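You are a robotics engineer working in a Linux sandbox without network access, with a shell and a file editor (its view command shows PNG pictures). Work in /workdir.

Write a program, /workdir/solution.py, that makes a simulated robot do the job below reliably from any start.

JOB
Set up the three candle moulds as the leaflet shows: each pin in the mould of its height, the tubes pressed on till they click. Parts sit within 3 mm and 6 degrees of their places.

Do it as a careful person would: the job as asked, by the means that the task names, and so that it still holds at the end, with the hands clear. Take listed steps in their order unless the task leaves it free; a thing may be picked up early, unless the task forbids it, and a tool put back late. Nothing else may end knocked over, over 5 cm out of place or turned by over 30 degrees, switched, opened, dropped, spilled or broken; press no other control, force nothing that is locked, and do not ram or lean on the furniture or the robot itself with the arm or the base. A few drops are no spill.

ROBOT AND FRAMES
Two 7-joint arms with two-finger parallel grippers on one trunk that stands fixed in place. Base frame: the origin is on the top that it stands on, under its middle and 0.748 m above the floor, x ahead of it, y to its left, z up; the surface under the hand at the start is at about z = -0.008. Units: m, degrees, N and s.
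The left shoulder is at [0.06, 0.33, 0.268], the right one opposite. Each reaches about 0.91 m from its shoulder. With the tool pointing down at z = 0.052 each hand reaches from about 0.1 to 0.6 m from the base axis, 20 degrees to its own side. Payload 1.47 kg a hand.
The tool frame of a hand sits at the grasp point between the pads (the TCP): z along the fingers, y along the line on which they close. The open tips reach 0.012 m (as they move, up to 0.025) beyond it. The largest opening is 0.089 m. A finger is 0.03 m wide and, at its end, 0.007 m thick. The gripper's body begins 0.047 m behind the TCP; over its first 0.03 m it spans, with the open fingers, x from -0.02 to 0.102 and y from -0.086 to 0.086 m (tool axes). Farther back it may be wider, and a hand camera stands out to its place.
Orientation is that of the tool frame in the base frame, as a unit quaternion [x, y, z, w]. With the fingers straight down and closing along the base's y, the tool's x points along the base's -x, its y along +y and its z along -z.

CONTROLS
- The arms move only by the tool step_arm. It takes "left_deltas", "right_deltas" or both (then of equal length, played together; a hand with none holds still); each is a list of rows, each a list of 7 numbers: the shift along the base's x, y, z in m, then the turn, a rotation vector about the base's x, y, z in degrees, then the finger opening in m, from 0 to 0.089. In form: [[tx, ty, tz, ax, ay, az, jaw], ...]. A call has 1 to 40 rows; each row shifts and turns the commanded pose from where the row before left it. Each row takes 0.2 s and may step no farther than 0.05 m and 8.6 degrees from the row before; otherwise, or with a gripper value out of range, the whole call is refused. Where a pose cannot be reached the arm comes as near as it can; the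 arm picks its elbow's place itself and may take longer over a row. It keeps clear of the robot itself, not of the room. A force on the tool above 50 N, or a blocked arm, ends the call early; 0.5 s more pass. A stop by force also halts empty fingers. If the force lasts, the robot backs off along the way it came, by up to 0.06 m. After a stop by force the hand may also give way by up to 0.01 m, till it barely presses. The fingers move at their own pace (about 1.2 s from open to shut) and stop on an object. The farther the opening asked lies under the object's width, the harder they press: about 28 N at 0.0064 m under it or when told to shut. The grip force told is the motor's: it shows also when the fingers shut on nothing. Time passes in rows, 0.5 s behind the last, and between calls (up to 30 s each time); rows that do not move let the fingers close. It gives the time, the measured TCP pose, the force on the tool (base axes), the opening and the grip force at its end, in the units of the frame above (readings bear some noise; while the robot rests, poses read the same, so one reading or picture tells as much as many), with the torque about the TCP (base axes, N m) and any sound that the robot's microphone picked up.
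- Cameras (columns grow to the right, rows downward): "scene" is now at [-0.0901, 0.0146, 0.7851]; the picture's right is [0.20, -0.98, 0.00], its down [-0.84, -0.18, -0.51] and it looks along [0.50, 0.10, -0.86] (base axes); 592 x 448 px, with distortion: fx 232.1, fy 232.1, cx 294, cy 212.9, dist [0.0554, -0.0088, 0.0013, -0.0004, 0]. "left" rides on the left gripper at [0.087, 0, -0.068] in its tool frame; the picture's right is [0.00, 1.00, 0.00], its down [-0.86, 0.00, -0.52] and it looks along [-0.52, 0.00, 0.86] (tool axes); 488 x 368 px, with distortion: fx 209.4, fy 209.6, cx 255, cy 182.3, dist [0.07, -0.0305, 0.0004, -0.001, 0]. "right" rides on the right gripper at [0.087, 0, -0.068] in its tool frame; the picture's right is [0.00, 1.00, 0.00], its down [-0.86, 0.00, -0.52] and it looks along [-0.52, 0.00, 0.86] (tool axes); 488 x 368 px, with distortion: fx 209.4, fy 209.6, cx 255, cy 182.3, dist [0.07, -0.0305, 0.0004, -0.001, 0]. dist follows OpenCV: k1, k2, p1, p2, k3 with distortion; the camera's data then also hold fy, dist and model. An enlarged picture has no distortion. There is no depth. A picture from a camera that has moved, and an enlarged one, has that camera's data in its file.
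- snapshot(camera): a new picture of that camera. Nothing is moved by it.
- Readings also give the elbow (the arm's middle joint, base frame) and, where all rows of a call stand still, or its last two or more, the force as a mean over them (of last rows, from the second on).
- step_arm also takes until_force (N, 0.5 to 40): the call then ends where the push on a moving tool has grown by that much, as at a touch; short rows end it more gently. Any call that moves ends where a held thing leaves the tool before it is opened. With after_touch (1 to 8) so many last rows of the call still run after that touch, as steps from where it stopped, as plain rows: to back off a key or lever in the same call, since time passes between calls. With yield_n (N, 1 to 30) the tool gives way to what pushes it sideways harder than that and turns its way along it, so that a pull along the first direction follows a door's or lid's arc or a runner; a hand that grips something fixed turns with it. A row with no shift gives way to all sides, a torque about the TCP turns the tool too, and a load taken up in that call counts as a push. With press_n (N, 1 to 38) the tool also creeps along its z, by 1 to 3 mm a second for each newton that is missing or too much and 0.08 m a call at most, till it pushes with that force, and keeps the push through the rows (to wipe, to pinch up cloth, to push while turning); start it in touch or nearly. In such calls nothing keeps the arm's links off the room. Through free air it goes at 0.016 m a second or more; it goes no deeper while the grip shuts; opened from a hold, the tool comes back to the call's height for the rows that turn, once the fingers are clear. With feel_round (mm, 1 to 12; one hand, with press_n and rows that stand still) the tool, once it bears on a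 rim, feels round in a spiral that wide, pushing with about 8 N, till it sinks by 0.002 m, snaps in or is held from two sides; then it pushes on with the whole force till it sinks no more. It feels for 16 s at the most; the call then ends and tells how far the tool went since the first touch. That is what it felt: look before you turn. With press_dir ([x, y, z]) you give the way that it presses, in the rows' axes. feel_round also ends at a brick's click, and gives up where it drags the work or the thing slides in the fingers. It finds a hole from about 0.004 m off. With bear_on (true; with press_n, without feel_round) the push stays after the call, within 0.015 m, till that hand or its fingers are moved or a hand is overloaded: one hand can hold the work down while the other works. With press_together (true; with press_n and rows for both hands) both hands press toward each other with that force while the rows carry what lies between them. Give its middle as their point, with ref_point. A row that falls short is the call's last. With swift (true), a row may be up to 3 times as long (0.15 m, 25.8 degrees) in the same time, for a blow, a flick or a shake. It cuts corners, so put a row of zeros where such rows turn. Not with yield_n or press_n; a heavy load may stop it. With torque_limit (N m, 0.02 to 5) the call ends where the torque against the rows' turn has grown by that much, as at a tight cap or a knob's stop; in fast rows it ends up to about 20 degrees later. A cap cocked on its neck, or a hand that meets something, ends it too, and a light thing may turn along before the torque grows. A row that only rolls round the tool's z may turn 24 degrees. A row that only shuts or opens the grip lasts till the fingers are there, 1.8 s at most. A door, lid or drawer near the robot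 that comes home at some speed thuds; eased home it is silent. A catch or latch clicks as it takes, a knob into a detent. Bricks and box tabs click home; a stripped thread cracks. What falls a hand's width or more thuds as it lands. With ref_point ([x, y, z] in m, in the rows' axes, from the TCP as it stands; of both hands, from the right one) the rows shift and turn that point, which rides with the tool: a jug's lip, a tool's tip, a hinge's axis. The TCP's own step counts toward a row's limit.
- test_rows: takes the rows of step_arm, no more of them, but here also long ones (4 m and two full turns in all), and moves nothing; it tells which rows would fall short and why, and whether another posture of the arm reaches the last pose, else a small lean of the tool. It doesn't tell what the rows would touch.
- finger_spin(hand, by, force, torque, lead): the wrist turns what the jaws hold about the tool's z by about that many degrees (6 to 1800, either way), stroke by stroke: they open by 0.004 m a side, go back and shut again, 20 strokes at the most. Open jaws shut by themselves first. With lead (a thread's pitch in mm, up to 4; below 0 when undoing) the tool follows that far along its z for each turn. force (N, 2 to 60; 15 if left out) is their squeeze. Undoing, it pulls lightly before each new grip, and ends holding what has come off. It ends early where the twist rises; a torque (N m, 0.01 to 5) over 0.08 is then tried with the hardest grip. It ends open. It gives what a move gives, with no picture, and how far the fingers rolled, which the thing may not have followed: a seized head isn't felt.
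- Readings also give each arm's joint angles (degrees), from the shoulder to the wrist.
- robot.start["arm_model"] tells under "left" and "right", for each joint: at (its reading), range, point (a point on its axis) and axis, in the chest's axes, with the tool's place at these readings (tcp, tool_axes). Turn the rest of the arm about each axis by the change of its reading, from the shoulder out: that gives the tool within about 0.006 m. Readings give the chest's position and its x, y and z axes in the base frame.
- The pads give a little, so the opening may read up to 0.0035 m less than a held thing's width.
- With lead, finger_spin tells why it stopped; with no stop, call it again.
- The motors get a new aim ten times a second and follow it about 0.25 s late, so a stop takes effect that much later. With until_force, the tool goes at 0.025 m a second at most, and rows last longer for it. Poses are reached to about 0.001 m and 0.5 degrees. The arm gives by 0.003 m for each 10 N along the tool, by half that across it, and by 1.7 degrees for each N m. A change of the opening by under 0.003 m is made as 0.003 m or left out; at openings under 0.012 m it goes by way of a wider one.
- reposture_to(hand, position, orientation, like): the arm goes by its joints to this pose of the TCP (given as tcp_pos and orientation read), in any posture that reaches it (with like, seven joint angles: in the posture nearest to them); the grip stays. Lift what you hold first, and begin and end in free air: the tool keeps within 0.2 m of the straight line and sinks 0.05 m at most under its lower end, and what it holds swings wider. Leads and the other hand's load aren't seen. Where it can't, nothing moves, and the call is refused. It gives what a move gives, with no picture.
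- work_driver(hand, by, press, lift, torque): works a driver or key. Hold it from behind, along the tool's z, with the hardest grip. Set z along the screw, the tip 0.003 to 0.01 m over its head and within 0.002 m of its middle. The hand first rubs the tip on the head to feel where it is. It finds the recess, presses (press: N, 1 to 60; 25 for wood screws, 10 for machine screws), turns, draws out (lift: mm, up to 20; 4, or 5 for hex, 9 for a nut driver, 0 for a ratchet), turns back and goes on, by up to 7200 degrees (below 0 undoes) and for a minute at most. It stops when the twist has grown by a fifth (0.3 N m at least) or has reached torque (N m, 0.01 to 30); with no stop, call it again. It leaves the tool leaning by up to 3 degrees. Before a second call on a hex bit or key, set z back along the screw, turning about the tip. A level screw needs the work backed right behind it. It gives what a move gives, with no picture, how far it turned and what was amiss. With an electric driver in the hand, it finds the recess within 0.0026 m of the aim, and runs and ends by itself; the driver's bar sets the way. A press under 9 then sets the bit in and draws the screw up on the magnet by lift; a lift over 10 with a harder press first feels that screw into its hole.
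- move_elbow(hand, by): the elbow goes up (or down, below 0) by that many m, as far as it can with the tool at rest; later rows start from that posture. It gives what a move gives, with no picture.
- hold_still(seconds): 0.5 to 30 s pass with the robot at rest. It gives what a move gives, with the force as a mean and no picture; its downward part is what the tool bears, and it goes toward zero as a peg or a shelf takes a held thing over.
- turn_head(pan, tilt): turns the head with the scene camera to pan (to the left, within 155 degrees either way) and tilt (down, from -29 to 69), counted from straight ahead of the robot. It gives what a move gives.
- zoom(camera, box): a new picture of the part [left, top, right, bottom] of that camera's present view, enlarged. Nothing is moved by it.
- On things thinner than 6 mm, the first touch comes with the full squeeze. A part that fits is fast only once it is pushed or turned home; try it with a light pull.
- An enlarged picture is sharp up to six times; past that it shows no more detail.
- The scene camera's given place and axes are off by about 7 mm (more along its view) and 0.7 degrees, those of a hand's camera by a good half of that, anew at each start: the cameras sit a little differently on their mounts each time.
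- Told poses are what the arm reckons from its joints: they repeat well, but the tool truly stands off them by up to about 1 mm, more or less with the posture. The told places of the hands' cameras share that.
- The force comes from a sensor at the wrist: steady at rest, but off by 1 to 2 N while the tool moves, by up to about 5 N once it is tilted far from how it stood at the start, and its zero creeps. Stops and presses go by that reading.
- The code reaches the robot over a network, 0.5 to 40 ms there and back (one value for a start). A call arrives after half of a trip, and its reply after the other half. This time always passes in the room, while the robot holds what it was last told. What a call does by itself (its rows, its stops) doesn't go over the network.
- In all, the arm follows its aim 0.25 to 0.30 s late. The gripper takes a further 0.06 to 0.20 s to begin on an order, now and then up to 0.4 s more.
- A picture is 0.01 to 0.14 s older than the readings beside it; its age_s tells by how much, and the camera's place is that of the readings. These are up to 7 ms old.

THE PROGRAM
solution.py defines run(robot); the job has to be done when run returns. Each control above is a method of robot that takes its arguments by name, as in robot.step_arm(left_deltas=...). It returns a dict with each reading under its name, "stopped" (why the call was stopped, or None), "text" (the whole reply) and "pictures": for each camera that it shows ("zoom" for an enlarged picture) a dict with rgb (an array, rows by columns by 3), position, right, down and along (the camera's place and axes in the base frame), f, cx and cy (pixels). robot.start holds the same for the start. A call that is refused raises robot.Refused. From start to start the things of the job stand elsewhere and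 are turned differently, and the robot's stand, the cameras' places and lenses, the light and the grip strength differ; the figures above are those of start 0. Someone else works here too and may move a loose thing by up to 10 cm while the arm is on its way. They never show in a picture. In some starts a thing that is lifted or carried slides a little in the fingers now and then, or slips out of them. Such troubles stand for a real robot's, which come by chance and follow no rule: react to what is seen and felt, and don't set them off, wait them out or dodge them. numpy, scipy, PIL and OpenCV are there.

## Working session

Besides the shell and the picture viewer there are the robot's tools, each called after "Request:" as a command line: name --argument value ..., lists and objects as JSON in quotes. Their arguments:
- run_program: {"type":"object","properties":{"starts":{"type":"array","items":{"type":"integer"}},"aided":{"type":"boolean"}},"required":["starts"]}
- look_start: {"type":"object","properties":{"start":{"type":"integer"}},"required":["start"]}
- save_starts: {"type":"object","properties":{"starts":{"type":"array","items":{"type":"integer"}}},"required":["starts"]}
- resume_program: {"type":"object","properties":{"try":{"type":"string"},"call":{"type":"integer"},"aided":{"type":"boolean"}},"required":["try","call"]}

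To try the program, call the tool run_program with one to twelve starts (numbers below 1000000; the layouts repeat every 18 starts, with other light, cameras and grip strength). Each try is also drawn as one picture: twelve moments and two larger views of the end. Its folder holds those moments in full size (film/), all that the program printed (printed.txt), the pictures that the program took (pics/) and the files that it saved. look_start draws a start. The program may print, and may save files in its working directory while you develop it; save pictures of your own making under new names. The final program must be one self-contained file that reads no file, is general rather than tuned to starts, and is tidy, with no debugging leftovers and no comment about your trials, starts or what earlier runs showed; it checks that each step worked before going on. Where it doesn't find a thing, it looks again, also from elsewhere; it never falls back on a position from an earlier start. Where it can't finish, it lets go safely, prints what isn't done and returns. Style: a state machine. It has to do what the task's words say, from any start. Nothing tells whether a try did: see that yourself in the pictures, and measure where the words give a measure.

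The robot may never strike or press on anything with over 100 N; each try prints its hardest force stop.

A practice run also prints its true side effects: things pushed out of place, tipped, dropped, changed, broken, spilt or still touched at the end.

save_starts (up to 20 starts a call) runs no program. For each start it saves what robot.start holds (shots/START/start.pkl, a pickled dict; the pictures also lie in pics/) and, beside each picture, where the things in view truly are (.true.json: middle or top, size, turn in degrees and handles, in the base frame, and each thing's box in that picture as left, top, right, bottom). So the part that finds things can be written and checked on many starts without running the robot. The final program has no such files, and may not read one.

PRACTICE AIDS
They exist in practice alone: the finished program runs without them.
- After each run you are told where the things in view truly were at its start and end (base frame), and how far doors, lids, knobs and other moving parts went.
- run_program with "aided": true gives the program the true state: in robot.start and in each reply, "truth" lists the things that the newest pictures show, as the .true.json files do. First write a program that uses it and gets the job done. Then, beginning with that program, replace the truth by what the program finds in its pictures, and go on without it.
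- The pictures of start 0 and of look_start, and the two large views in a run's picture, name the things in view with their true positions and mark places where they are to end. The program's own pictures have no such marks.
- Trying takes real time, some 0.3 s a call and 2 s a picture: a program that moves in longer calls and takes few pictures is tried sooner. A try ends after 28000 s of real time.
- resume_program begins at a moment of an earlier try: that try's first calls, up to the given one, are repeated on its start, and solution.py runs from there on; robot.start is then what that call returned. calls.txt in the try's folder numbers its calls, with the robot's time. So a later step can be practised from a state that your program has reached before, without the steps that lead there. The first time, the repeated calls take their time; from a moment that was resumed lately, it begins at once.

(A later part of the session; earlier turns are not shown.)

```bash
cd /workdir && ls runs | tail -2; cut -c1-250 runs/012_start37/log.txt | head -45; grep -E "EVENT|REFUSED|NOIK" runs/012_start37/log.txt | cut -c1-300
```

```text
011_start39
012_start37
1.4 left go [ 0.37  -0.037  0.33 ] err [-0.1 -0.3  0.3] [0. 0. 0.] q [45.0, 0.3, 4.9, 99.8, 0.0, 79.9, -130.1] F [0.1, 0.1, -0.2] w 0.0887  {}
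2.3 right go [ 0.397 -0.428  0.33 ] err [-0.4  0.1 -0.5] [-0.1 -0.1  0. ] q [-62.5, -32.3, 34.7, 123.8, 17.9, 83.9, 146.0] F [0.2, -0.3, -0.1] w 0.0887  {}
4.0 left jump [  6. -37.  -0. 133.   0.  84. -84.] [0.35 0.3  0.33] err [-0.2  0.3  0.2] [-0.2 -0.1  0.2] q [7.0, -36.9, -0.9, 132.6, -0.4, 84.1, -83.6] F [-0.5, -0.2, 0.1] w 0.0887  {}
9.2 right jump [  6. -37.  -0. 133.   0.  84. -84.] [ 0.35 -0.3   0.33] err [-0.1  0.1 -0.3] [-0.  -0.2 -0.2] q [8.1, -36.9, -1.5, 132.7, -0.9, 84.0, -82.8] F [0.0, -0.3, -0.1] w 0.0887  {}
10.2 left jump [ 11. -39.   5. 135.  -8.  87. -74.] [0.33  0.292 0.322] err [ 0.   0.1 -0.2] [ 0.  -0.2 -0. ] q [10.5, -38.7, 5.3, 135.1, -8.3, 86.4, -74.7] F [0.1, 0.0, -0.6] w 0.0887  {}
12.6 left jump [ -60.    7.    2.  104.   21.  104. -149.] [0.33  0.589 0.272] err [-0.2  0.3 -0.3] [-0.2 -0.1 -0.2] q [-58.1, 7.6, -0.1, 103.5, 21.1, 104.6, -149.6] F [-0.3, -0.4, 0.9] w 0.0887  {}
16.2 left jump [ -8. -11.   0. 111.  -2.  91.  -8.] [0.428 0.39  0.322] err [ 0.4  0.  -0.4] [ 0.3 -0.1  0.2] q [-11.0, -10.5, 2.6, 111.1, -1.4, 91.2, -8.2] F [-0.3, 0.1, -0.2] w 0.0887  {}
18.4 right jump [ 38. -19.   2. 120.  -8.  87. -49.] [ 0.35  -0.132  0.322] err [ 0.3 -0.2 -0.3] [-0.  0.  0.] q [36.7, -18.7, 3.3, 119.6, -8.2, 86.8, -49.3] F [0.3, -0.1, 0.1] w 0.0887  {}
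21.8 right jump [ -38.  -14.   -4.  129.   28.   95. -137.] [ 0.35  -0.429  0.272] err [0.  0.3 0.2] [ 0.  -0.   0.1] q [-35.9, -14.2, -5.9, 128.4, 28.1, 94.8, -136.4] F [0.3, 0.1, 0.2] w 0.0887  {}
25.5 right jump [ 13.  -5.  -0. 106.   3.  91.  13.] [ 0.448 -0.23   0.322] err [-0.3  0.4 -0.1] [-0.  -0.2 -0.2] q [3.4, -5.6, 9.0, 105.9, 3.4, 91.2, 12.1] F [0.3, 0.2, 0.0] w 0.0887  {}
27.8 left jump [ 58.  -4.   0. 105.  -6.  90. -31.] [ 0.3   -0.008  0.322] err [ 0.3 -0.5  0.3] [ 0.  -0.2 -0. ] q [53.8, -4.1, 4.5, 104.7, -6.2, 89.5, -31.2] F [0.1, 0.1, -0.8] w 0.0887  {}
30.1 left jump [  -7.  -43.  -16.  151.   28.   85. -113.] [0.3   0.289 0.272] err [ 0.2 -0.  -0.2] [-0.1  0.  -0.4] q [-6.4, -42.7, -16.0, 151.0, 28.3, 85.0, -113.4] F [0.0, -0.4, 1.0] w 0.0887  {}
33.8 left jump [ 32.  -4.  -0. 105.   6.  90.  31.] [0.398 0.09  0.322] err [-0.4  0.   0.2] [0.1 0.2 0.2] q [27.6, -4.0, 3.9, 104.5, 6.5, 89.9, 31.1] F [-0.1, 0.1, -0.1] w 0.0887  {}
37.9 left jump [  56.  -24.   -0.  136.    0.   67. -140.] [0.258 0.038 0.25 ] err [ 0.  -0.2  0. ] [0.  0.1 0.1] q [56.3, -23.5, -0.4, 136.2, -0.1, 67.4, -139.8] F [0.2, 0.2, -0.2] w 0.0887  {}
39.2 left jump [  58.  -14.    0.  154.   -1.   40. -137.] [0.241 0.043 0.11 ] err [-0.4 -0.1  0.2] [0.2 0.2 0. ] q [56.7, -14.3, 1.5, 153.5, -0.4, 40.3, -137.4] F [-0.1, -0.2, -0.2] w 0.0887  {}
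41.4 left jump [ 56.  -7.   0. 151.  -2.  36. -68.] [0.257 0.036 0.085] err [-0.1 -0.1 -0.2] [ 0.3 -0.   0.1] q [51.9, -6.9, 4.8, 151.2, -0.9, 36.1, -68.3] F [-0.2, -0.1, 0.0] w 0.0887  {}
43.5 left jump [ 56.  -7.  -0. 140.   0.  49.  -0.] [0.28  0.006 0.144] err [-0.3 -0.1  0.7] [-0.1  0.1  0.1] q [51.9, -7.4, 3.9, 139.6, 0.8, 48.8, -0.5] F [-0.3, 0.0, -0.4] w 0.0887  {}
44.9 left jump [ 56. -30.  -0. 171.   0.  18.  -0.] [0.248 0.053 0.129] err [ 0.1  0.2 -0.1] [ 0.  -0.3  0.1] q [55.2, -30.4, 0.9, 171.0, 0.6, 18.2, -0.3] F [-0.2, 0.0, 0.4] w 0.0887  {}
47.1 left jump [ 56.  -7.  -0. 151.   2.  36.  68.] [0.26  0.038 0.085] err [-0.3 -0.4 -0.2] [0.1 0.1 0. ] q [55.6, -6.9, -0.3, 151.2, 1.4, 36.1, 68.2] F [-0.5, 0.2, 0.0] w 0.0887  {}
49.2 left jump [ 54. -14.  -0. 154.   1.  40. 137.] [0.26  0.056 0.11 ] err [-0.2 -0.1 -0.2] [-0.1 -0.  -0. ] q [50.0, -14.5, 3.8, 153.8, 2.4, 39.8, 135.9] F [-0.3, -0.3, -0.5] w 0.0887  {}
50.4 left go [0.26  0.056 0.23 ] err [-0.3  0.2  0.5] [-0.1 -0.2 -0.2] q [51.2, -26.5, 2.1, 142.0, 1.7, 63.5, 136.3] F [-0.2, -0.1, -0.2] w 0.0887  {}
55.8 left jump [ -10.  -41.   -0.  148.    0.   73. -100.] [0.33 0.38 0.25] err [-0.1  0.1 -0.2] [ 0.  -0.2 -0.2] q [-10.4, -40.8, -0.1, 148.1, 0.0, 72.7, -100.5] F [0.1, 0.0, -0.3] w 0.0887  {}
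59.1 right jump [ 62. -11.  -0. 125.   0.  66. 140.] [0.258 0.038 0.25 ] err [-0.3 -0.1  0.2] [-0.1 -0.3  0. ] q [59.0, -10.7, 2.7, 124.8, 0.3, 65.9, 139.7] F [0.5, 0.2, 0.3] w 0.0887  {}
60.5 right jump [ 60.  -2.  -0. 141.   1.  40. 137.] [0.262 0.021 0.11 ] err [ 0.2  0.  -0.2] [0.  0.1 0. ] q [56.7, -2.2, 3.1, 141.1, 1.4, 40.3, 136.9] F [0.5, 0.4, 0.3] w 0.0887  {}
62.7 right jump [ 61.   4.   0. 138.   2.  38.  68.] [0.26  0.038 0.085] err [-0.1  0.2  0.2] [ 0.   0.  -0.1] q [55.3, 4.3, 5.8, 138.2, 0.9, 38.0, 68.8] F [0.3, 0.0, -0.1] w 0.0887  {}
64.8 right jump [ 62.   4.   0. 126.   0.  50.  -0.] [0.276 0.072 0.144] err [0.1 0.3 0.2] [ 0.2  0.  -0. ] q [51.7, 4.4, 10.2, 126.3, -0.9, 50.3, 0.7] F [0.2, 0.0, 0.1] w 0.0887  {}
66.3 right jump [ 62. -15.  -0. 159.   0.  15.  -0.] [0.249 0.022 0.129] err [-0.2  0.3  0.3] [ 0.1 -0.1 -0.2] q [60.1, -14.7, 1.9, 158.9, 1.1, 14.6, -0.6] F [0.6, 0.1, 0.5] w 0.0887  {}
68.5 right jump [ 62.   4.  -0. 138.  -1.  38. -68.] [0.257 0.039 0.085] err [-0.3  0.1  0.4] [-0.1 -0.1 -0.1] q [65.2, 4.3, -2.8, 138.1, -1.5, 38.1, -67.9] F [0.2, 0.3, -0.3] w 0.0887  {}
70.6 right jump [  64.   -2.    0.  141.   -1.   40. -137.] [0.241 0.031 0.11 ] err [ 0.2 -0.  -0. ] [0.  0.2 0.1] q [62.8, -2.1, 0.7, 141.0, -0.8, 40.4, -137.7] F [0.3, 0.0, 0.0] w 0.0887  {}
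71.8 right go [0.241 0.031 0.23 ] err [-0.2 -0.  -0.2] [ 0.   0.1 -0.1] q [62.1, -13.0, 1.5, 130.6, -0.3, 61.6, -138.1] F [0.4, 0.1, 0.3] w 0.0887  {}
73.7 right jump [  6. -41.  -0. 148.   0.  73. -84.] [ 0.33 -0.3   0.25] err [ 0.  -0.3  0.6] [ 0.2 -0.2 -0.4] q [7.2, -41.7, -0.8, 148.5, -0.4, 73.0, -82.9] F [0.2, 0.0, 0.1] w 0.0887  {}
74.8 left jump [ -5. -21.  -0. 148.   0.  53. -95.] [0.397 0.36  0.17 ] err [ 0.4 -0.3 -0.1] [-0.1  0.1 -0. ] q [-3.9, -21.3, -1.1, 148.1, -0.5, 53.3, -94.7] F [0.2, 0.2, -0.5] w 0.0887  {}
76.2 left go [0.397 0.36  0.17 ] err [ 0.4 -0.3 -0.3] [-0.1  0.1 -0. ] q [-3.9, -21.3, -1.1, 148.1, -0.5, 53.2, -94.7] F [-0.2, 0.3, -0.4] w 0.05  {}
77.6 left go [0.397 0.36  0.078] err [-0.3  0.4 -0.4] [-0.1  0.1 -0. ] q [-3.5, -8.8, -1.7, 154.9, -0.4, 34.0, -94.9] F [-0.4, 0.0, -0.3] w 0.05  {}
79.8 left go [0.397 0.36  0.038] err [ 0.3  0.4 -0.6] [-0.1  0.1 -0.2] q [-3.3, -0.9, -1.9, 155.9, 0.0, 25.2, -95.2] F [-0.2, 0.1, -0.1] w 0.05  {}
81.7 left go [0.397 0.36  0.038] err [0.1 0.4 0.3] [-0.1  0.1 -0.2] q [-3.3, -1.1, -1.8, 155.8, 0.0, 25.4, -95.2] F [-0.2, -0.1, 0.1] w 0.0272  {}
82.5 left go [0.397 0.36  0.068] err [ 0.   0.2 -0.3] [-0.1  0.1 -0. ] q [-3.3, -7.0, -1.9, 155.2, -0.4, 31.9, -94.9] F [-0.2, 0.0, -0.5] w 0.0272  {}
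83.7 left go [0.397 0.36  0.168] err [-0.4  0.3  0.1] [-0.   0.2 -0.2] q [-3.1, -21.3, -2.0, 148.4, -0.9, 53.0, -94.5] F [0.1, -0.2, -0.7] w 0.0272  {}
86.2 left go [0.258 0.038 0.168] err [ 0.1 -0.5 -0.7] [-0.1  0.1 -0.2] q [19.2, -22.0, 35.4, 145.4, 15.8, 53.9, -47.0] F [-0.2, 0.2, -0.5] w 0.0269  {}
89.4 left go [0.397 0.36  0.168] err [-0.1 -1.1  0.6] [-0.1  0.1 -0.2] q [-2.2, -21.2, -2.6, 148.3, -1.2, 53.0, -94.0] F [-0.6, -0.1, -0.4] w 0.0269  {}
90.6 left go [0.397 0.36  0.068] err [ 0.5 -1.4  0.3] [-0.1  0.1 -0. ] q [-1.6, -7.0, -3.4, 155.1, -0.7, 32.0, -94.4] F [-0.1, -0.2, -0.4] w 0.0269  {}
94.0 left go [0.397 0.36  0.039] err [ 0.1  0.3 -0.2] [-0.1  0.1 -0. ] q [-1.6, -1.3, -3.6, 155.9, -0.1, 25.5, -95.1] F [-0.2, -0.1, -0.5] w 0.0269  {}
95.4 left go [0.397 0.36  0.039] err [ 0.1  0.3 -0.3] [-0.1  0.1 -0. ] q [-1.6, -1.2, -3.6, 155.9, -0.1, 25.5, -95.1] F [-0.1, -0.1, -0.2] w 0.0503  {}
96.9 left go [0.397 0.36  0.17 ] err [-0.1  0.3  0.2] [-0.1  0.1 -0. ] q [-4.3, -21.5, -0.9, 148.2, -0.4, 53.4, -94.9] F [-0.1, 0.3, -0.4] w 0.0503  {}
97.9 left jump [  8. -23.  -0. 149.   0.  53. -82.] [0.39  0.282 0.17 ] err [-0.3 -0.2  0.3] [ 0.1  0.1 -0.2] q [8.6, -22.5, -0.2, 149.0, -0.2, 53.6, -81.5] F [-0.1, 0.0, -0.5] w 0.0503  {}
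```

Request:
run_program --starts '[38,39,40,41,42,43,44,45,46,47,50,53]' --aided true

```text
start 38: the program ran to its end; ended at 216 s after 166 calls; force stops 0; side effects: none; picture: runs/013_start38/film.png
truly, at the start (base frame, m): mould plate middle [0.354, 0.087, -0.001], turned -30.0 degrees; small mould plug middle [0.356, 0.367, 0.006], turned -98.0 degrees; small centring cap middle [0.472, -0.238, 0.002], turned 4.0 degrees; medium mould plug middle [0.345, 0.292, 0.006], turned -98.0 degrees; medium wick pin middle [0.264, 0.448, 0.035], turned -98.0 degrees; medium centring cap middle [0.386, -0.243, 0.002], turned 4.0 degrees; large mould plug middle [0.366, 0.442, 0.006], turned -98.0 degrees; long wick pin middle [0.253, 0.38, 0.042], turned -98.0 degrees; large centring cap middle [0.3, -0.249, 0.002], turned 4.0 degrees; small mould tube middle [0.395, -0.338, 0.008], turned 14.0 degrees; medium mould tube middle [0.294, -0.155, 0.027], turned 4.0 degrees; large mould tube middle [0.391, -0.178, 0.018], turned 89.0 degrees; leaflet middle [0.62, 0.224, 0.124], turned -88.0 degrees; tube tray middle [0.383, -0.196, -0.003], turned 4.0 degrees; yellow t-shirt middle [0.632, -0.28, 0.025], its own corners (two of the hem, then the upper outer ends) [[0.537, -0.316, -0.005], [0.629, -0.315, -0.007], [0.704, -0.348, -0.005], [0.594, -0.186, -0.008]], the middle of its top edge [0.725, -0.235, 0.002], 23% lying open; plug tray middle [0.312, 0.373, 0.001], turned -98.0 degrees
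truly, at the end (base frame, m): mould plate middle [0.354, 0.087, -0.001], turned -30.0 degrees; small mould plug middle [0.356, 0.366, 0.006], turned -98.0 degrees; small centring cap middle [0.472, -0.238, 0.002], turned 4.0 degrees; medium mould plug middle [0.344, 0.292, 0.006], turned -98.0 degrees; medium wick pin middle [0.261, 0.448, 0.035], turned -101.0 degrees; medium centring cap middle [0.386, -0.243, 0.002], turned 4.0 degrees; large mould plug middle [0.366, 0.442, 0.006], turned -99.0 degrees; long wick pin middle [0.252, 0.38, 0.042], turned -98.0 degrees; large centring cap middle [0.299, -0.249, 0.002], turned 3.0 degrees; small mould tube middle [0.395, -0.338, 0.008], turned 14.0 degrees; medium mould tube middle [0.294, -0.154, 0.027], turned 4.0 degrees; large mould tube middle [0.381, -0.176, 0.018], turned 172.0 degrees; plug tray middle [0.312, 0.373, 0.001], turned -98.0 degrees; tube tray middle [0.383, -0.196, -0.003], turned 4.0 degrees; yellow t-shirt middle [0.632, -0.28, 0.025], its own corners (two of the hem, then the upper outer ends) [[0.537, -0.316, -0.005], [0.629, -0.315, -0.007], [0.704, -0.348, -0.005], [0.594, -0.186, -0.008]], the middle of its top edge [0.725, -0.235, 0.002], 23% lying open; leaflet middle [0.62, 0.224, 0.124], turned -88.0 degrees

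start 39: the program ran to its end; ended at 242 s after 192 calls; force stops 0; side effects: none; picture: runs/013_start39/film.png
truly, at the start (base frame, m): mould plate middle [0.254, 0.099, 0.006], turned -49.0 degrees; small mould plug middle [0.364, 0.371, 0.012], turned -96.0 degrees; small centring cap middle [0.229, -0.302, 0.008], turned -95.0 degrees; medium mould plug middle [0.356, 0.294, 0.012], turned -96.0 degrees; medium centring cap middle [0.236, -0.22, 0.008], turned -95.0 degrees; large mould plug middle [0.372, 0.447, 0.012], turned -96.0 degrees; large centring cap middle [0.243, -0.138, 0.008], turned -95.0 degrees; small mould tube middle [0.295, -0.286, 0.018], turned -29.0 degrees; medium mould tube middle [0.341, -0.146, 0.034], turned -95.0 degrees; large mould tube middle [0.334, -0.228, 0.041], turned -95.0 degrees; leaflet middle [0.564, 0.143, 0.13], turned -92.0 degrees; yellow t-shirt middle [0.525, -0.336, 0.032], its own corners (two of the hem, then the upper outer ends) [[0.426, -0.359, 0.001], [0.517, -0.371, -0.001], [0.587, -0.413, 0.002], [0.499, -0.238, -0.001]], the middle of its top edge [0.622, -0.304, 0.008], 23% lying open; tube tray middle [0.285, -0.224, 0.003], turned -95.0 degrees
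truly, at the end (base frame, m): mould plate middle [0.254, 0.099, 0.006], turned -49.0 degrees; small mould plug middle [0.365, 0.371, 0.012], turned -99.0 degrees; small centring cap middle [0.229, -0.302, 0.008], turned -95.0 degrees; medium mould plug middle [0.357, 0.294, 0.012], turned -96.0 degrees; medium centring cap middle [0.236, -0.22, 0.008], turned -95.0 degrees; large mould plug middle [0.373, 0.447, 0.012], turned -96.0 degrees; long wick pin middle [0.262, 0.379, 0.049], turned -101.0 degrees; large centring cap middle [0.244, -0.138, 0.008], turned -94.0 degrees; small mould tube middle [0.292, -0.288, 0.018], turned -138.0 degrees; medium mould tube middle [0.342, -0.146, 0.034], turned -95.0 degrees; large mould tube middle [0.335, -0.229, 0.041], turned -95.0 degrees; plug tray middle [0.321, 0.375, 0.007], turned -96.0 degrees; tube tray middle [0.285, -0.224, 0.003], turned -95.0 degrees; yellow t-shirt middle [0.525, -0.336, 0.032], its own corners (two of the hem, then the upper outer ends) [[0.426, -0.359, 0.001], [0.517, -0.371, -0.001], [0.587, -0.413, 0.002], [0.499, -0.238, -0.001]], the middle of its top edge [0.622, -0.304, 0.008], 23% lying open; leaflet middle [0.564, 0.143, 0.13], turned -92.0 degrees

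start 40: the program ran to its end; ended at 242 s after 191 calls; force stops 0; side effects: none; picture: runs/013_start40/film.png
truly, at the start (base frame, m): mould plate middle [0.312, 0.196, 0.0], turned -143.0 degrees; small mould plug middle [0.375, 0.442, 0.006], turned -91.0 degrees; short wick pin middle [0.275, 0.38, 0.027], turned -91.0 degrees; small centring cap middle [0.271, -0.246, 0.002], turned -91.0 degrees; medium mould plug middle [0.374, 0.369, 0.006], turned -91.0 degrees; medium wick pin middle [0.278, 0.509, 0.034], turned -91.0 degrees; medium centring cap middle [0.273, -0.161, 0.002], turned -91.0 degrees; large mould plug middle [0.377, 0.515, 0.006], turned -91.0 degrees; long wick pin middle [0.277, 0.444, 0.041], turned -91.0 degrees; large centring cap middle [0.275, -0.076, 0.002], turned -91.0 degrees; small mould tube middle [0.341, -0.222, 0.012], turned 86.0 degrees; medium mould tube middle [0.368, -0.078, 0.026], turned -91.0 degrees; large mould tube middle [0.367, -0.151, 0.017], turned 18.0 degrees; yellow t-shirt middle [0.566, -0.258, 0.026], its own corners (two of the hem, then the upper outer ends) [[0.469, -0.288, -0.005], [0.561, -0.293, -0.006], [0.633, -0.331, -0.004], [0.534, -0.162, -0.007]], the middle of its top edge [0.662, -0.22, 0.003], 23% lying open; leaflet middle [0.585, 0.088, 0.125], turned -87.0 degrees; tube tray middle [0.32, -0.162, -0.003], turned -91.0 degrees
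truly, at the end (base frame, m): mould plate middle [0.312, 0.196, 0.0], turned -143.0 degrees; small mould plug middle [0.373, 0.442, 0.006], turned -91.0 degrees; short wick pin middle [0.273, 0.38, 0.027], turned -93.0 degrees; small centring cap middle [0.271, -0.245, 0.002], turned -91.0 degrees; medium mould plug middle [0.372, 0.369, 0.006], turned -91.0 degrees; medium wick pin middle [0.276, 0.506, 0.034], turned -96.0 degrees; medium centring cap middle [0.273, -0.161, 0.002], turned -91.0 degrees; large mould plug middle [0.374, 0.515, 0.006], turned -91.0 degrees; long wick pin middle [0.273, 0.445, 0.041], turned -94.0 degrees; large centring cap middle [0.276, -0.075, 0.002], turned -91.0 degrees; small mould tube middle [0.343, -0.223, 0.011], turned -19.0 degrees; medium mould tube middle [0.368, -0.077, 0.026], turned -91.0 degrees; large mould tube middle [0.368, -0.155, 0.017], turned -77.0 degrees; plug tray middle [0.33, 0.443, 0.001], turned -91.0 degrees; tube tray middle [0.32, -0.162, -0.003], turned -91.0 degrees; leaflet middle [0.585, 0.088, 0.125], turned -87.0 degrees

start 41: the program ran to its end; ended at 232 s after 189 calls; force stops 0; side effects: none; picture: runs/013_start41/film.png
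truly, at the start (base frame, m): mould plate middle [0.342, 0.082, 0.001], turned 129.0 degrees; small mould plug middle [0.421, 0.379, 0.008], turned -91.0 degrees; short wick pin middle [0.307, 0.306, 0.033], turned -91.0 degrees; small centring cap middle [0.33, -0.304, 0.005], turned -79.0 degrees; medium mould plug middle [0.42, 0.295, 0.008], turned -91.0 degrees; medium centring cap middle [0.316, -0.228, 0.005], turned -79.0 degrees; large mould plug middle [0.422, 0.463, 0.008], turned -91.0 degrees; large centring cap middle [0.301, -0.152, 0.005], turned -79.0 degrees; small mould tube middle [0.487, -0.381, 0.011], turned -23.0 degrees; medium mould tube middle [0.392, -0.135, 0.032], turned -79.0 degrees; large mould tube middle [0.387, -0.204, 0.022], turned -6.0 degrees; leaflet middle [0.626, 0.084, 0.125], turned -87.0 degrees; tube tray middle [0.361, -0.22, -0.001], turned -79.0 degrees; yellow t-shirt middle [0.607, -0.316, 0.027], its own corners (two of the hem, then the upper outer ends) [[0.51, -0.346, -0.004], [0.601, -0.351, -0.006], [0.674, -0.39, -0.003], [0.575, -0.22, -0.006]], the middle of its top edge [0.702, -0.278, 0.003], 23% lying open
truly, at the end (base frame, m): mould plate middle [0.342, 0.082, 0.001], turned 129.0 degrees; small mould plug middle [0.42, 0.379, 0.008], turned -91.0 degrees; short wick pin middle [0.308, 0.305, 0.033], turned -104.0 degrees; small centring cap middle [0.33, -0.304, 0.005], turned -79.0 degrees; medium mould plug middle [0.42, 0.295, 0.008], turned -95.0 degrees; medium centring cap middle [0.316, -0.228, 0.005], turned -79.0 degrees; large mould plug middle [0.421, 0.462, 0.008], turned -93.0 degrees; large centring cap middle [0.308, -0.15, 0.005], turned -79.0 degrees; small mould tube middle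 [0.487, -0.381, 0.011], turned -23.0 degrees; medium mould tube middle [0.392, -0.135, 0.032], turned -79.0 degrees; large mould tube middle [0.403, -0.224, 0.022], turned -51.0 degrees; plug tray middle [0.372, 0.379, 0.004], turned -91.0 degrees; tube tray middle [0.361, -0.22, -0.001], turned -79.0 degrees; yellow t-shirt middle [0.607, -0.316, 0.027], its own corners (two of the hem, then the upper outer ends) [[0.51, -0.346, -0.004], [0.601, -0.351, -0.006], [0.674, -0.39, -0.003], [0.575, -0.22, -0.006]], the middle of its top edge [0.702, -0.278, 0.003], 23% lying open; leaflet middle [0.626, 0.084, 0.125], turned -87.0 degrees
truly, parts that move: iron heat dial turns from 0 (shut) to 270 (open) degrees: 0 at the start, 0 to 0 on the way, 0 at the end

start 42: the program ran to its end; ended at 224 s after 180 calls; force stops 0; side effects: none; picture: runs/013_start42/film.png
truly, at the start (base frame, m): mould plate middle [0.286, 0.05, 0.001], turned -5.0 degrees; small mould plug middle [0.366, 0.388, 0.007], turned -95.0 degrees; small centring cap middle [0.301, -0.305, 0.004], turned -90.0 degrees; medium mould plug middle [0.36, 0.309, 0.007], turned -95.0 degrees; medium centring cap middle [0.302, -0.217, 0.004], turned -90.0 degrees; large mould plug middle [0.373, 0.467, 0.007], turned -95.0 degrees; long wick pin middle [0.261, 0.395, 0.045], turned -95.0 degrees; large centring cap middle [0.302, -0.129, 0.004], turned -90.0 degrees; small mould tube middle [0.356, -0.306, 0.014], turned -147.0 degrees; medium mould tube middle [0.391, -0.129, 0.03], turned -90.0 degrees; large mould tube middle [0.414, -0.212, 0.02], turned 89.0 degrees; leaflet middle [0.575, 0.076, 0.125], turned -93.0 degrees; yellow t-shirt middle [0.595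, -0.308, 0.026], its own corners (two of the hem, then the upper outer ends) [[0.498, -0.34, -0.004], [0.59, -0.344, -0.006], [0.663, -0.381, -0.004], [0.561, -0.213, -0.007]], the middle of its top edge [0.689, -0.269, 0.003], 23% lying open; tube tray middle [0.346, -0.217, -0.002], turned -90.0 degrees
truly, at the end (base frame, m): mould plate middle [0.286, 0.05, 0.001], turned -5.0 degrees; small mould plug middle [0.366, 0.388, 0.007], turned -95.0 degrees; small centring cap middle [0.301, -0.305, 0.004], turned -90.0 degrees; medium mould plug middle [0.361, 0.309, 0.007], turned -95.0 degrees; medium centring cap middle [0.302, -0.217, 0.004], turned -90.0 degrees; large mould plug middle [0.373, 0.467, 0.007], turned -95.0 degrees; large centring cap middle [0.302, -0.129, 0.004], turned -90.0 degrees; small mould tube middle [0.353, -0.307, 0.014], turned -167.0 degrees; medium mould tube middle [0.391, -0.129, 0.03], turned -90.0 degrees; large mould tube middle [0.398, -0.207, 0.02], turned 163.0 degrees; plug tray middle [0.321, 0.391, 0.003], turned -95.0 degrees; tube tray middle [0.346, -0.217, -0.002], turned -90.0 degrees; leaflet middle [0.575, 0.076, 0.125], turned -93.0 degrees; yellow t-shirt middle [0.595, -0.308, 0.026], its own corners (two of the hem, then the upper outer ends) [[0.498, -0.34, -0.004], [0.59, -0.344, -0.006], [0.663, -0.381, -0.004], [0.561, -0.213, -0.007]], the middle of its top edge [0.689, -0.269, 0.003], 23% lying open

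start 43: the program ran to its end; ended at 252 s after 192 calls; force stops 0; side effects: none; picture: runs/013_start43/film.png
truly, at the start (base frame, m): mould plate middle [0.244, 0.061, -0.001], turned 5.0 degrees; small mould plug middle [0.415, 0.316, 0.006], turned -90.0 degrees; small centring cap middle [0.279, -0.346, 0.002], turned -93.0 degrees; medium mould plug middle [0.415, 0.239, 0.006], turned -90.0 degrees; medium wick pin middle [0.313, 0.385, 0.035], turned -90.0 degrees; medium centring cap middle [0.284, -0.267, 0.002], turned -93.0 degrees; large mould plug middle [0.416, 0.392, 0.006], turned -90.0 degrees; long wick pin middle [0.31, 0.315, 0.043], turned -90.0 degrees; large centring cap middle [0.288, -0.188, 0.002], turned -93.0 degrees; small mould tube middle [0.393, -0.363, 0.012], turned -115.0 degrees; medium mould tube middle [0.381, -0.194, 0.027], turned -93.0 degrees; large mould tube middle [0.39, -0.29, 0.018], turned 91.0 degrees; leaflet middle [0.621, 0.085, 0.124], turned -99.0 degrees; tube tray middle [0.33, -0.27, -0.003], turned -93.0 degrees; yellow t-shirt middle [0.568, -0.387, 0.025], its own corners (two of the hem, then the upper outer ends) [[0.469, -0.41, -0.005], [0.56, -0.421, -0.007], [0.63, -0.465, -0.005], [0.543, -0.289, -0.008]], the middle of its top edge [0.666, -0.355, 0.002], 23% lying open
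truly, at the end (base frame, m): mould plate middle [0.244, 0.061, -0.001], turned 5.0 degrees; small mould plug middle [0.412, 0.316, 0.006], turned -90.0 degrees; small centring cap middle [0.279, -0.346, 0.002], turned -93.0 degrees; medium mould plug middle [0.413, 0.24, 0.006], turned -96.0 degrees; medium wick pin middle [0.308, 0.383, 0.035], turned -90.0 degrees; medium centring cap middle [0.284, -0.267, 0.002], turned -93.0 degrees; large mould plug middle [0.414, 0.393, 0.006], turned -90.0 degrees; long wick pin middle [0.31, 0.313, 0.042], turned -105.0 degrees; large centring cap middle [0.289, -0.188, 0.002], turned -93.0 degrees; small mould tube middle [0.389, -0.364, 0.012], turned -171.0 degrees; medium mould tube middle [0.382, -0.193, 0.027], turned -94.0 degrees; large mould tube middle [0.381, -0.287, 0.018], turned 157.0 degrees; plug tray middle [0.369, 0.316, 0.001], turned -90.0 degrees; tube tray middle [0.33, -0.27, -0.003], turned -93.0 degrees; yellow t-shirt middle [0.568, -0.387, 0.025], its own corners (two of the hem, then the upper outer ends) [[0.469, -0.41, -0.005], [0.56, -0.421, -0.007], [0.63, -0.465, -0.005], [0.543, -0.289, -0.008]], the middle of its top edge [0.666, -0.355, 0.002], 23% lying open; leaflet middle [0.621, 0.085, 0.124], turned -99.0 degrees

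start 44: the program ran to its end; ended at 215 s after 167 calls; force stops 0; side effects: none; picture: runs/013_start44/film.png
truly, at the start (base frame, m): mould plate middle [0.219, 0.102, -0.001], turned 163.0 degrees; small mould plug middle [0.36, 0.375, 0.005], turned -95.0 degrees; small centring cap middle [0.29, -0.275, 0.002], turned -80.0 degrees; medium mould plug middle [0.353, 0.298, 0.005], turned -95.0 degrees; medium centring cap middle [0.275, -0.194, 0.002], turned -80.0 degrees; large mould plug middle [0.367, 0.452, 0.005], turned -95.0 degrees; large centring cap middle [0.26, -0.113, 0.002], turned -80.0 degrees; small mould tube middle [0.353, -0.256, 0.012], turned 77.0 degrees; medium mould tube middle [0.353, -0.096, 0.027], turned -80.0 degrees; large mould tube middle [0.406, -0.334, 0.014], turned -52.0 degrees; leaflet middle [0.6, 0.134, 0.123], turned -92.0 degrees; tube tray middle [0.321, -0.186, -0.003], turned -80.0 degrees; yellow t-shirt middle [0.573, -0.284, 0.025], its own corners (two of the hem, then the upper outer ends) [[0.476, -0.314, -0.006], [0.567, -0.319, -0.008], [0.64, -0.358, -0.005], [0.541, -0.188, -0.008]], the middle of its top edge [0.668, -0.246, 0.001], 23% lying open
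truly, at the end (base frame, m): mould plate middle [0.219, 0.102, -0.001], turned 163.0 degrees; small mould plug middle [0.36, 0.375, 0.005], turned -100.0 degrees; small centring cap middle [0.29, -0.275, 0.002], turned -80.0 degrees; medium mould plug middle [0.352, 0.297, 0.005], turned -95.0 degrees; medium centring cap middle [0.275, -0.194, 0.002], turned -80.0 degrees; large mould plug middle [0.366, 0.452, 0.005], turned -95.0 degrees; large centring cap middle [0.26, -0.113, 0.002], turned -72.0 degrees; small mould tube middle [0.354, -0.253, 0.011], turned 81.0 degrees; medium mould tube middle [0.343, -0.164, 0.027], turned -79.0 degrees; large mould tube middle [0.406, -0.334, 0.014], turned -52.0 degrees; plug tray middle [0.315, 0.379, 0.001], turned -95.0 degrees; tube tray middle [0.321, -0.186, -0.003], turned -80.0 degrees; yellow t-shirt middle [0.573, -0.284, 0.025], its own corners (two of the hem, then the upper outer ends) [[0.476, -0.314, -0.006], [0.567, -0.319, -0.008], [0.64, -0.358, -0.005], [0.541, -0.188, -0.008]], the middle of its top edge [0.668, -0.246, 0.001], 23% lying open; leaflet middle [0.6, 0.134, 0.123], turned -92.0 degrees
truly, parts that move: iron heat dial turns from 0 (shut) to 270 (open) degrees: 0 at the start, 0 to 0 on the way, 0 at the end

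start 45: the program ran to its end; ended at 251 s after 194 calls; force stops 0; side effects: none; picture: runs/013_start45/film.png
truly, at the start (base frame, m): mould plate middle [0.272, 0.046, 0.003], turned -9.0 degrees; small mould plug middle [0.388, 0.369, 0.009], turned -103.0 degrees; small centring cap middle [0.274, -0.283, 0.006], turned -91.0 degrees; medium mould plug middle [0.37, 0.294, 0.009], turned -103.0 degrees; medium centring cap middle [0.276, -0.199, 0.006], turned -91.0 degrees; large mould plug middle [0.405, 0.444, 0.009], turned -103.0 degrees; large centring cap middle [0.278, -0.114, 0.006], turned -91.0 degrees; small mould tube middle [0.466, -0.298, 0.012], turned 58.0 degrees; medium mould tube middle [0.367, -0.116, 0.031], turned -91.0 degrees; large mould tube middle [0.358, -0.221, 0.022], turned 0.0 degrees; leaflet middle [0.608, 0.206, 0.128], turned -95.0 degrees; yellow t-shirt middle [0.578, -0.3, 0.029], its own corners (two of the hem, then the upper outer ends) [[0.48, -0.329, -0.002], [0.572, -0.335, -0.004], [0.644, -0.374, -0.001], [0.546, -0.204, -0.004]], the middle of its top edge [0.673, -0.263, 0.006], 23% lying open; tube tray middle [0.321, -0.2, 0.001], turned -91.0 degrees; plug tray middle [0.344, 0.379, 0.005], turned -103.0 degrees
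truly, at the end (base frame, m): mould plate middle [0.272, 0.046, 0.003], turned -9.0 degrees; small mould plug middle [0.385, 0.369, 0.009], turned -103.0 degrees; small centring cap middle [0.274, -0.283, 0.006], turned -91.0 degrees; medium mould plug middle [0.367, 0.294, 0.009], turned -103.0 degrees; medium centring cap middle [0.276, -0.199, 0.006], turned -91.0 degrees; large mould plug middle [0.402, 0.445, 0.009], turned -104.0 degrees; large centring cap middle [0.278, -0.114, 0.006], turned -91.0 degrees; small mould tube middle [0.466, -0.298, 0.012], turned 58.0 degrees; medium mould tube middle [0.367, -0.116, 0.031], turned -91.0 degrees; large mould tube middle [0.357, -0.233, 0.022], turned -94.0 degrees; plug tray middle [0.341, 0.379, 0.005], turned -103.0 degrees; tube tray middle [0.321, -0.2, 0.001], turned -91.0 degrees; leaflet middle [0.608, 0.206, 0.128], turned -95.0 degrees; yellow t-shirt middle [0.578, -0.3, 0.029], its own corners (two of the hem, then the upper outer ends) [[0.48, -0.329, -0.002], [0.572, -0.335, -0.004], [0.644, -0.374, -0.001], [0.546, -0.204, -0.004]], the middle of its top edge [0.673, -0.263, 0.006], 23% lying open

start 46: the program ran to its end; ended at 207 s after 164 calls; force stops 0; side effects: none; picture: runs/013_start46/film.png
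truly, at the start (base frame, m): mould plate middle [0.243, 0.164, -0.001], turned -149.0 degrees; small mould plug middle [0.324, 0.448, 0.005], turned -92.0 degrees; small centring cap middle [0.253, -0.248, 0.002], turned -88.0 degrees; medium mould plug middle [0.321, 0.366, 0.005], turned -92.0 degrees; medium centring cap middle [0.25, -0.162, 0.002], turned -88.0 degrees; large mould plug middle [0.326, 0.53, 0.005], turned -92.0 degrees; long wick pin middle [0.215, 0.453, 0.045], turned -92.0 degrees; large centring cap middle [0.246, -0.075, 0.002], turned -88.0 degrees; small mould tube middle [0.385, -0.244, 0.012], turned 89.0 degrees; medium mould tube middle [0.345, -0.071, 0.029], turned -88.0 degrees; large mould tube middle [0.366, -0.156, 0.019], turned -42.0 degrees; yellow t-shirt middle [0.551, -0.241, 0.024], its own corners (two of the hem, then the upper outer ends) [[0.456, -0.276, -0.007], [0.548, -0.276, -0.008], [0.622, -0.31, -0.006], [0.513, -0.147, -0.009]], the middle of its top edge [0.644, -0.197, 0.001], 23% lying open; leaflet middle [0.547, 0.258, 0.123], turned -90.0 degrees; tube tray middle [0.299, -0.16, -0.004], turned -88.0 degrees
truly, at the end (base frame, m): mould plate middle [0.243, 0.164, -0.001], turned -149.0 degrees; small mould plug middle [0.325, 0.448, 0.005], turned -96.0 degrees; small centring cap middle [0.253, -0.248, 0.002], turned -88.0 degrees; medium mould plug middle [0.321, 0.366, 0.005], turned -92.0 degrees; medium centring cap middle [0.25, -0.162, 0.002], turned -88.0 degrees; large mould plug middle [0.327, 0.529, 0.005], turned -92.0 degrees; large centring cap middle [0.246, -0.076, 0.002], turned -88.0 degrees; small mould tube middle [0.385, -0.244, 0.012], turned 89.0 degrees; medium mould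 tube middle [0.345, -0.071, 0.029], turned -87.0 degrees; large mould tube middle [0.366, -0.156, 0.019], turned -42.0 degrees; plug tray middle [0.277, 0.45, 0.001], turned -92.0 degrees; tube tray middle [0.299, -0.16, -0.004], turned -88.0 degrees; yellow t-shirt middle [0.551, -0.241, 0.024], its own corners (two of the hem, then the upper outer ends) [[0.456, -0.276, -0.007], [0.548, -0.276, -0.008], [0.622, -0.31, -0.006], [0.513, -0.147, -0.009]], the middle of its top edge [0.644, -0.197, 0.001], 23% lying open; leaflet middle [0.547, 0.258, 0.123], turned -90.0 degrees

start 47: the program ran to its end; ended at 245 s after 195 calls; force stops 0; side effects: none; picture: runs/013_start47/film.png
truly, at the start (base frame, m): mould plate middle [0.254, 0.184, 0.006], turned -19.0 degrees; small mould plug middle [0.375, 0.44, 0.013], turned -97.0 degrees; small centring cap middle [0.28, -0.238, 0.009], turned -91.0 degrees; medium mould plug middle [0.366, 0.36, 0.013], turned -97.0 degrees; medium centring cap middle [0.282, -0.162, 0.009], turned -91.0 degrees; large mould plug middle [0.385, 0.519, 0.013], turned -97.0 degrees; large centring cap middle [0.284, -0.086, 0.009], turned -91.0 degrees; small mould tube middle [0.446, -0.32, 0.015], turned -67.0 degrees; medium mould tube middle [0.388, -0.088, 0.035], turned -91.0 degrees; large mould tube middle [0.386, -0.165, 0.043], turned -91.0 degrees; leaflet middle [0.594, 0.194, 0.131], turned -86.0 degrees; tube tray middle [0.334, -0.163, 0.004], turned -91.0 degrees; yellow t-shirt middle [0.58, -0.26, 0.032], its own corners (two of the hem, then the upper outer ends) [[0.483, -0.29, 0.001], [0.575, -0.295, -0.001], [0.647, -0.334, 0.002], [0.548, -0.164, -0.001]], the middle of its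 top edge [0.676, -0.222, 0.009], 23% lying open
truly, at the end (base frame, m): mould plate middle [0.254, 0.184, 0.006], turned -19.0 degrees; small mould plug middle [0.373, 0.44, 0.013], turned -97.0 degrees; small centring cap middle [0.28, -0.238, 0.009], turned -91.0 degrees; medium mould plug middle [0.285, 0.42, 0.013], turned -101.0 degrees; medium centring cap middle [0.282, -0.162, 0.009], turned -91.0 degrees; large mould plug middle [0.382, 0.519, 0.013], turned -97.0 degrees; large centring cap middle [0.285, -0.086, 0.009], turned -91.0 degrees; small mould tube middle [0.446, -0.32, 0.015], turned -67.0 degrees; medium mould tube middle [0.388, -0.088, 0.035], turned -92.0 degrees; large mould tube middle [0.387, -0.164, 0.043], turned -91.0 degrees; plug tray middle [0.327, 0.445, 0.008], turned -96.0 degrees; tube tray middle [0.334, -0.163, 0.004], turned -91.0 degrees; yellow t-shirt middle [0.58, -0.26, 0.032], its own corners (two of the hem, then the upper outer ends) [[0.483, -0.29, 0.001], [0.575, -0.295, -0.001], [0.647, -0.334, 0.002], [0.548, -0.164, -0.001]], the middle of its top edge [0.676, -0.222, 0.009], 23% lying open; leaflet middle [0.594, 0.194, 0.131], turned -86.0 degrees
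truly, parts that move: iron heat dial turns from 0 (shut) to 270 (open) degrees: 0 at the start, 0 to 0 on the way, 0 at the end

start 50: the program ran to its end; ended at 210 s after 164 calls; force stops 0; side effects: none; picture: runs/013_start50/film.png
truly, at the start (base frame, m): mould plate middle [0.238, 0.073, 0.0], turned -6.0 degrees; small mould plug middle [0.32, 0.391, 0.006], turned -96.0 degrees; small centring cap middle [0.24, -0.253, 0.003], turned -90.0 degrees; medium mould plug middle [0.312, 0.315, 0.006], turned -96.0 degrees; medium centring cap middle [0.24, -0.175, 0.003], turned -90.0 degrees; large mould plug middle [0.328, 0.467, 0.006], turned -96.0 degrees; large centring cap middle [0.24, -0.097, 0.003], turned -90.0 degrees; small mould tube middle [0.348, -0.324, 0.008], turned -108.0 degrees; medium mould tube middle [0.334, -0.097, 0.028], turned -90.0 degrees; large mould tube middle [0.296, -0.243, 0.018], turned 158.0 degrees; leaflet middle [0.543, 0.105, 0.124], turned -91.0 degrees; yellow t-shirt middle [0.541, -0.263, 0.026], its own corners (two of the hem, then the upper outer ends) [[0.445, -0.297, -0.005], [0.537, -0.299, -0.007], [0.61, -0.334, -0.004], [0.505, -0.169, -0.007]], the middle of its top edge [0.635, -0.222, 0.002], 23% lying open; tube tray middle [0.287, -0.175, -0.003], turned -90.0 degrees
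truly, at the end (base frame, m): mould plate middle [0.238, 0.073, 0.0], turned -6.0 degrees; small mould plug middle [0.322, 0.39, 0.006], turned -97.0 degrees; small centring cap middle [0.24, -0.253, 0.003], turned -90.0 degrees; medium mould plug middle [0.313, 0.315, 0.006], turned -96.0 degrees; medium centring cap middle [0.24, -0.175, 0.003], turned -90.0 degrees; large mould plug middle [0.329, 0.467, 0.006], turned -96.0 degrees; large centring cap middle [0.241, -0.097, 0.003], turned -90.0 degrees; small mould tube middle [0.348, -0.324, 0.008], turned -108.0 degrees; medium mould tube middle [0.334, -0.097, 0.028], turned -90.0 degrees; large mould tube middle [0.296, -0.243, 0.018], turned 158.0 degrees; plug tray middle [0.277, 0.396, 0.001], turned -96.0 degrees; tube tray middle [0.287, -0.175, -0.003], turned -90.0 degrees; leaflet middle [0.543, 0.105, 0.124], turned -91.0 degrees; yellow t-shirt middle [0.541, -0.263, 0.026], its own corners (two of the hem, then the upper outer ends) [[0.445, -0.297, -0.005], [0.537, -0.299, -0.007], [0.61, -0.334, -0.004], [0.505, -0.169, -0.007]], the middle of its top edge [0.635, -0.222, 0.002], 23% lying open

start 53: the program ran to its end; ended at 215 s after 175 calls; force stops 0; side effects: none; picture: runs/013_start53/film.png
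truly, at the start (base frame, m): mould plate middle [0.227, 0.076, -0.002], turned 10.0 degrees; small mould plug middle [0.361, 0.35, 0.005], turned -100.0 degrees; small centring cap middle [0.234, -0.295, 0.001], turned -96.0 degrees; medium mould plug middle [0.347, 0.273, 0.005], turned -100.0 degrees; medium centring cap middle [0.243, -0.216, 0.001], turned -96.0 degrees; large mould plug middle [0.375, 0.426, 0.005], turned -100.0 degrees; large centring cap middle [0.252, -0.136, 0.001], turned -96.0 degrees; small mould tube middle [0.352, -0.324, 0.011], turned -175.0 degrees; medium mould tube middle [0.344, -0.147, 0.027], turned -96.0 degrees; large mould tube middle [0.335, -0.226, 0.034], turned -96.0 degrees; leaflet middle [0.558, 0.055, 0.123], turned -91.0 degrees; yellow t-shirt middle [0.526, -0.33, 0.024], its own corners (two of the hem, then the upper outer ends) [[0.427, -0.355, -0.007], [0.519, -0.365, -0.008], [0.589, -0.407, -0.006], [0.499, -0.233, -0.009]], the middle of its top edge [0.623, -0.297, 0.001], 23% lying open; tube tray middle [0.289, -0.221, -0.004], turned -96.0 degrees
truly, at the end (base frame, m): mould plate middle [0.227, 0.076, -0.002], turned 10.0 degrees; small mould plug middle [0.361, 0.349, 0.005], turned -101.0 degrees; small centring cap middle [0.234, -0.295, 0.001], turned -96.0 degrees; medium mould plug middle [0.347, 0.273, 0.005], turned -102.0 degrees; medium centring cap middle [0.243, -0.216, 0.001], turned -96.0 degrees; large mould plug middle [0.375, 0.426, 0.005], turned -101.0 degrees; large centring cap middle [0.253, -0.136, 0.001], turned -96.0 degrees; small mould tube middle [0.352, -0.324, 0.011], turned -175.0 degrees; medium mould tube middle [0.344, -0.146, 0.027], turned -97.0 degrees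; large mould tube middle [0.172, -0.01, 0.013], turned 108.0 degrees; plug tray middle [0.316, 0.357, 0.0], turned -100.0 degrees; tube tray middle [0.289, -0.221, -0.004], turned -96.0 degrees; leaflet middle [0.558, 0.055, 0.123], turned -91.0 degrees; yellow t-shirt middle [0.526, -0.33, 0.024], its own corners (two of the hem, then the upper outer ends) [[0.427, -0.355, -0.007], [0.519, -0.365, -0.008], [0.589, -0.407, -0.006], [0.499, -0.233, -0.009]], the middle of its top edge [0.623, -0.297, 0.001], 23% lying open
```

```bash
cd /workdir && grep -E "EVENT|REFUSED|NOIK" runs/013_start*/log.txt | cut -c9-330
```

```text
_start39/log.txt:NOIK [0.24200962 0.11328456 0.12799623]
_start40/log.txt:NOIK [0.29553609 0.20476115 0.12199623]
_start40/log.txt:REFUSED [0.3288561  0.23117707 0.13706026] [64. 35. -0. 83. -0. 63. -0.] it found no way there; nothing moved
_start41/log.txt:EVENT slid medium wick pin leg 0 t 161.8 [-0.3 -1.8 30.2] (0, -91.0) (array([0.311, 0.456, 0.041]), 3, -106.0) None None 0.004
_start43/log.txt:NOIK [0.23347467 0.07639595 0.12099623]
_start44/log.txt:NOIK [0.20833203 0.11729746 0.12099623]
_start44/log.txt:EVENT moved on the way down medium mould tube [ 0.353 -0.096  0.027] [ 0.343 -0.164  0.027]
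_start46/log.txt:NOIK [0.22917904 0.17652194 0.12099623]
_start47/log.txt:NOIK [0.23909209 0.1952059  0.12799623]
_start47/log.txt:EVENT moved on the way down medium mould plug [0.366 0.36  0.013] [0.329 0.388 0.013]
_start50/log.txt:NOIK [0.22737035 0.08832411 0.12199623]
_start53/log.txt:NOIK [0.2167557  0.09158436 0.11999623]
_start53/log.txt:EVENT slid large mould tube leg 2 t 192.7 [-25.  -59.6 134.6] (0, -96.0) (array([0.168, 0.052, 0.029]), 90, -77.0) stopped in row 9 (right hand): the held thing left the tool; the commanded pose is now the measured one thud 0.0287
```

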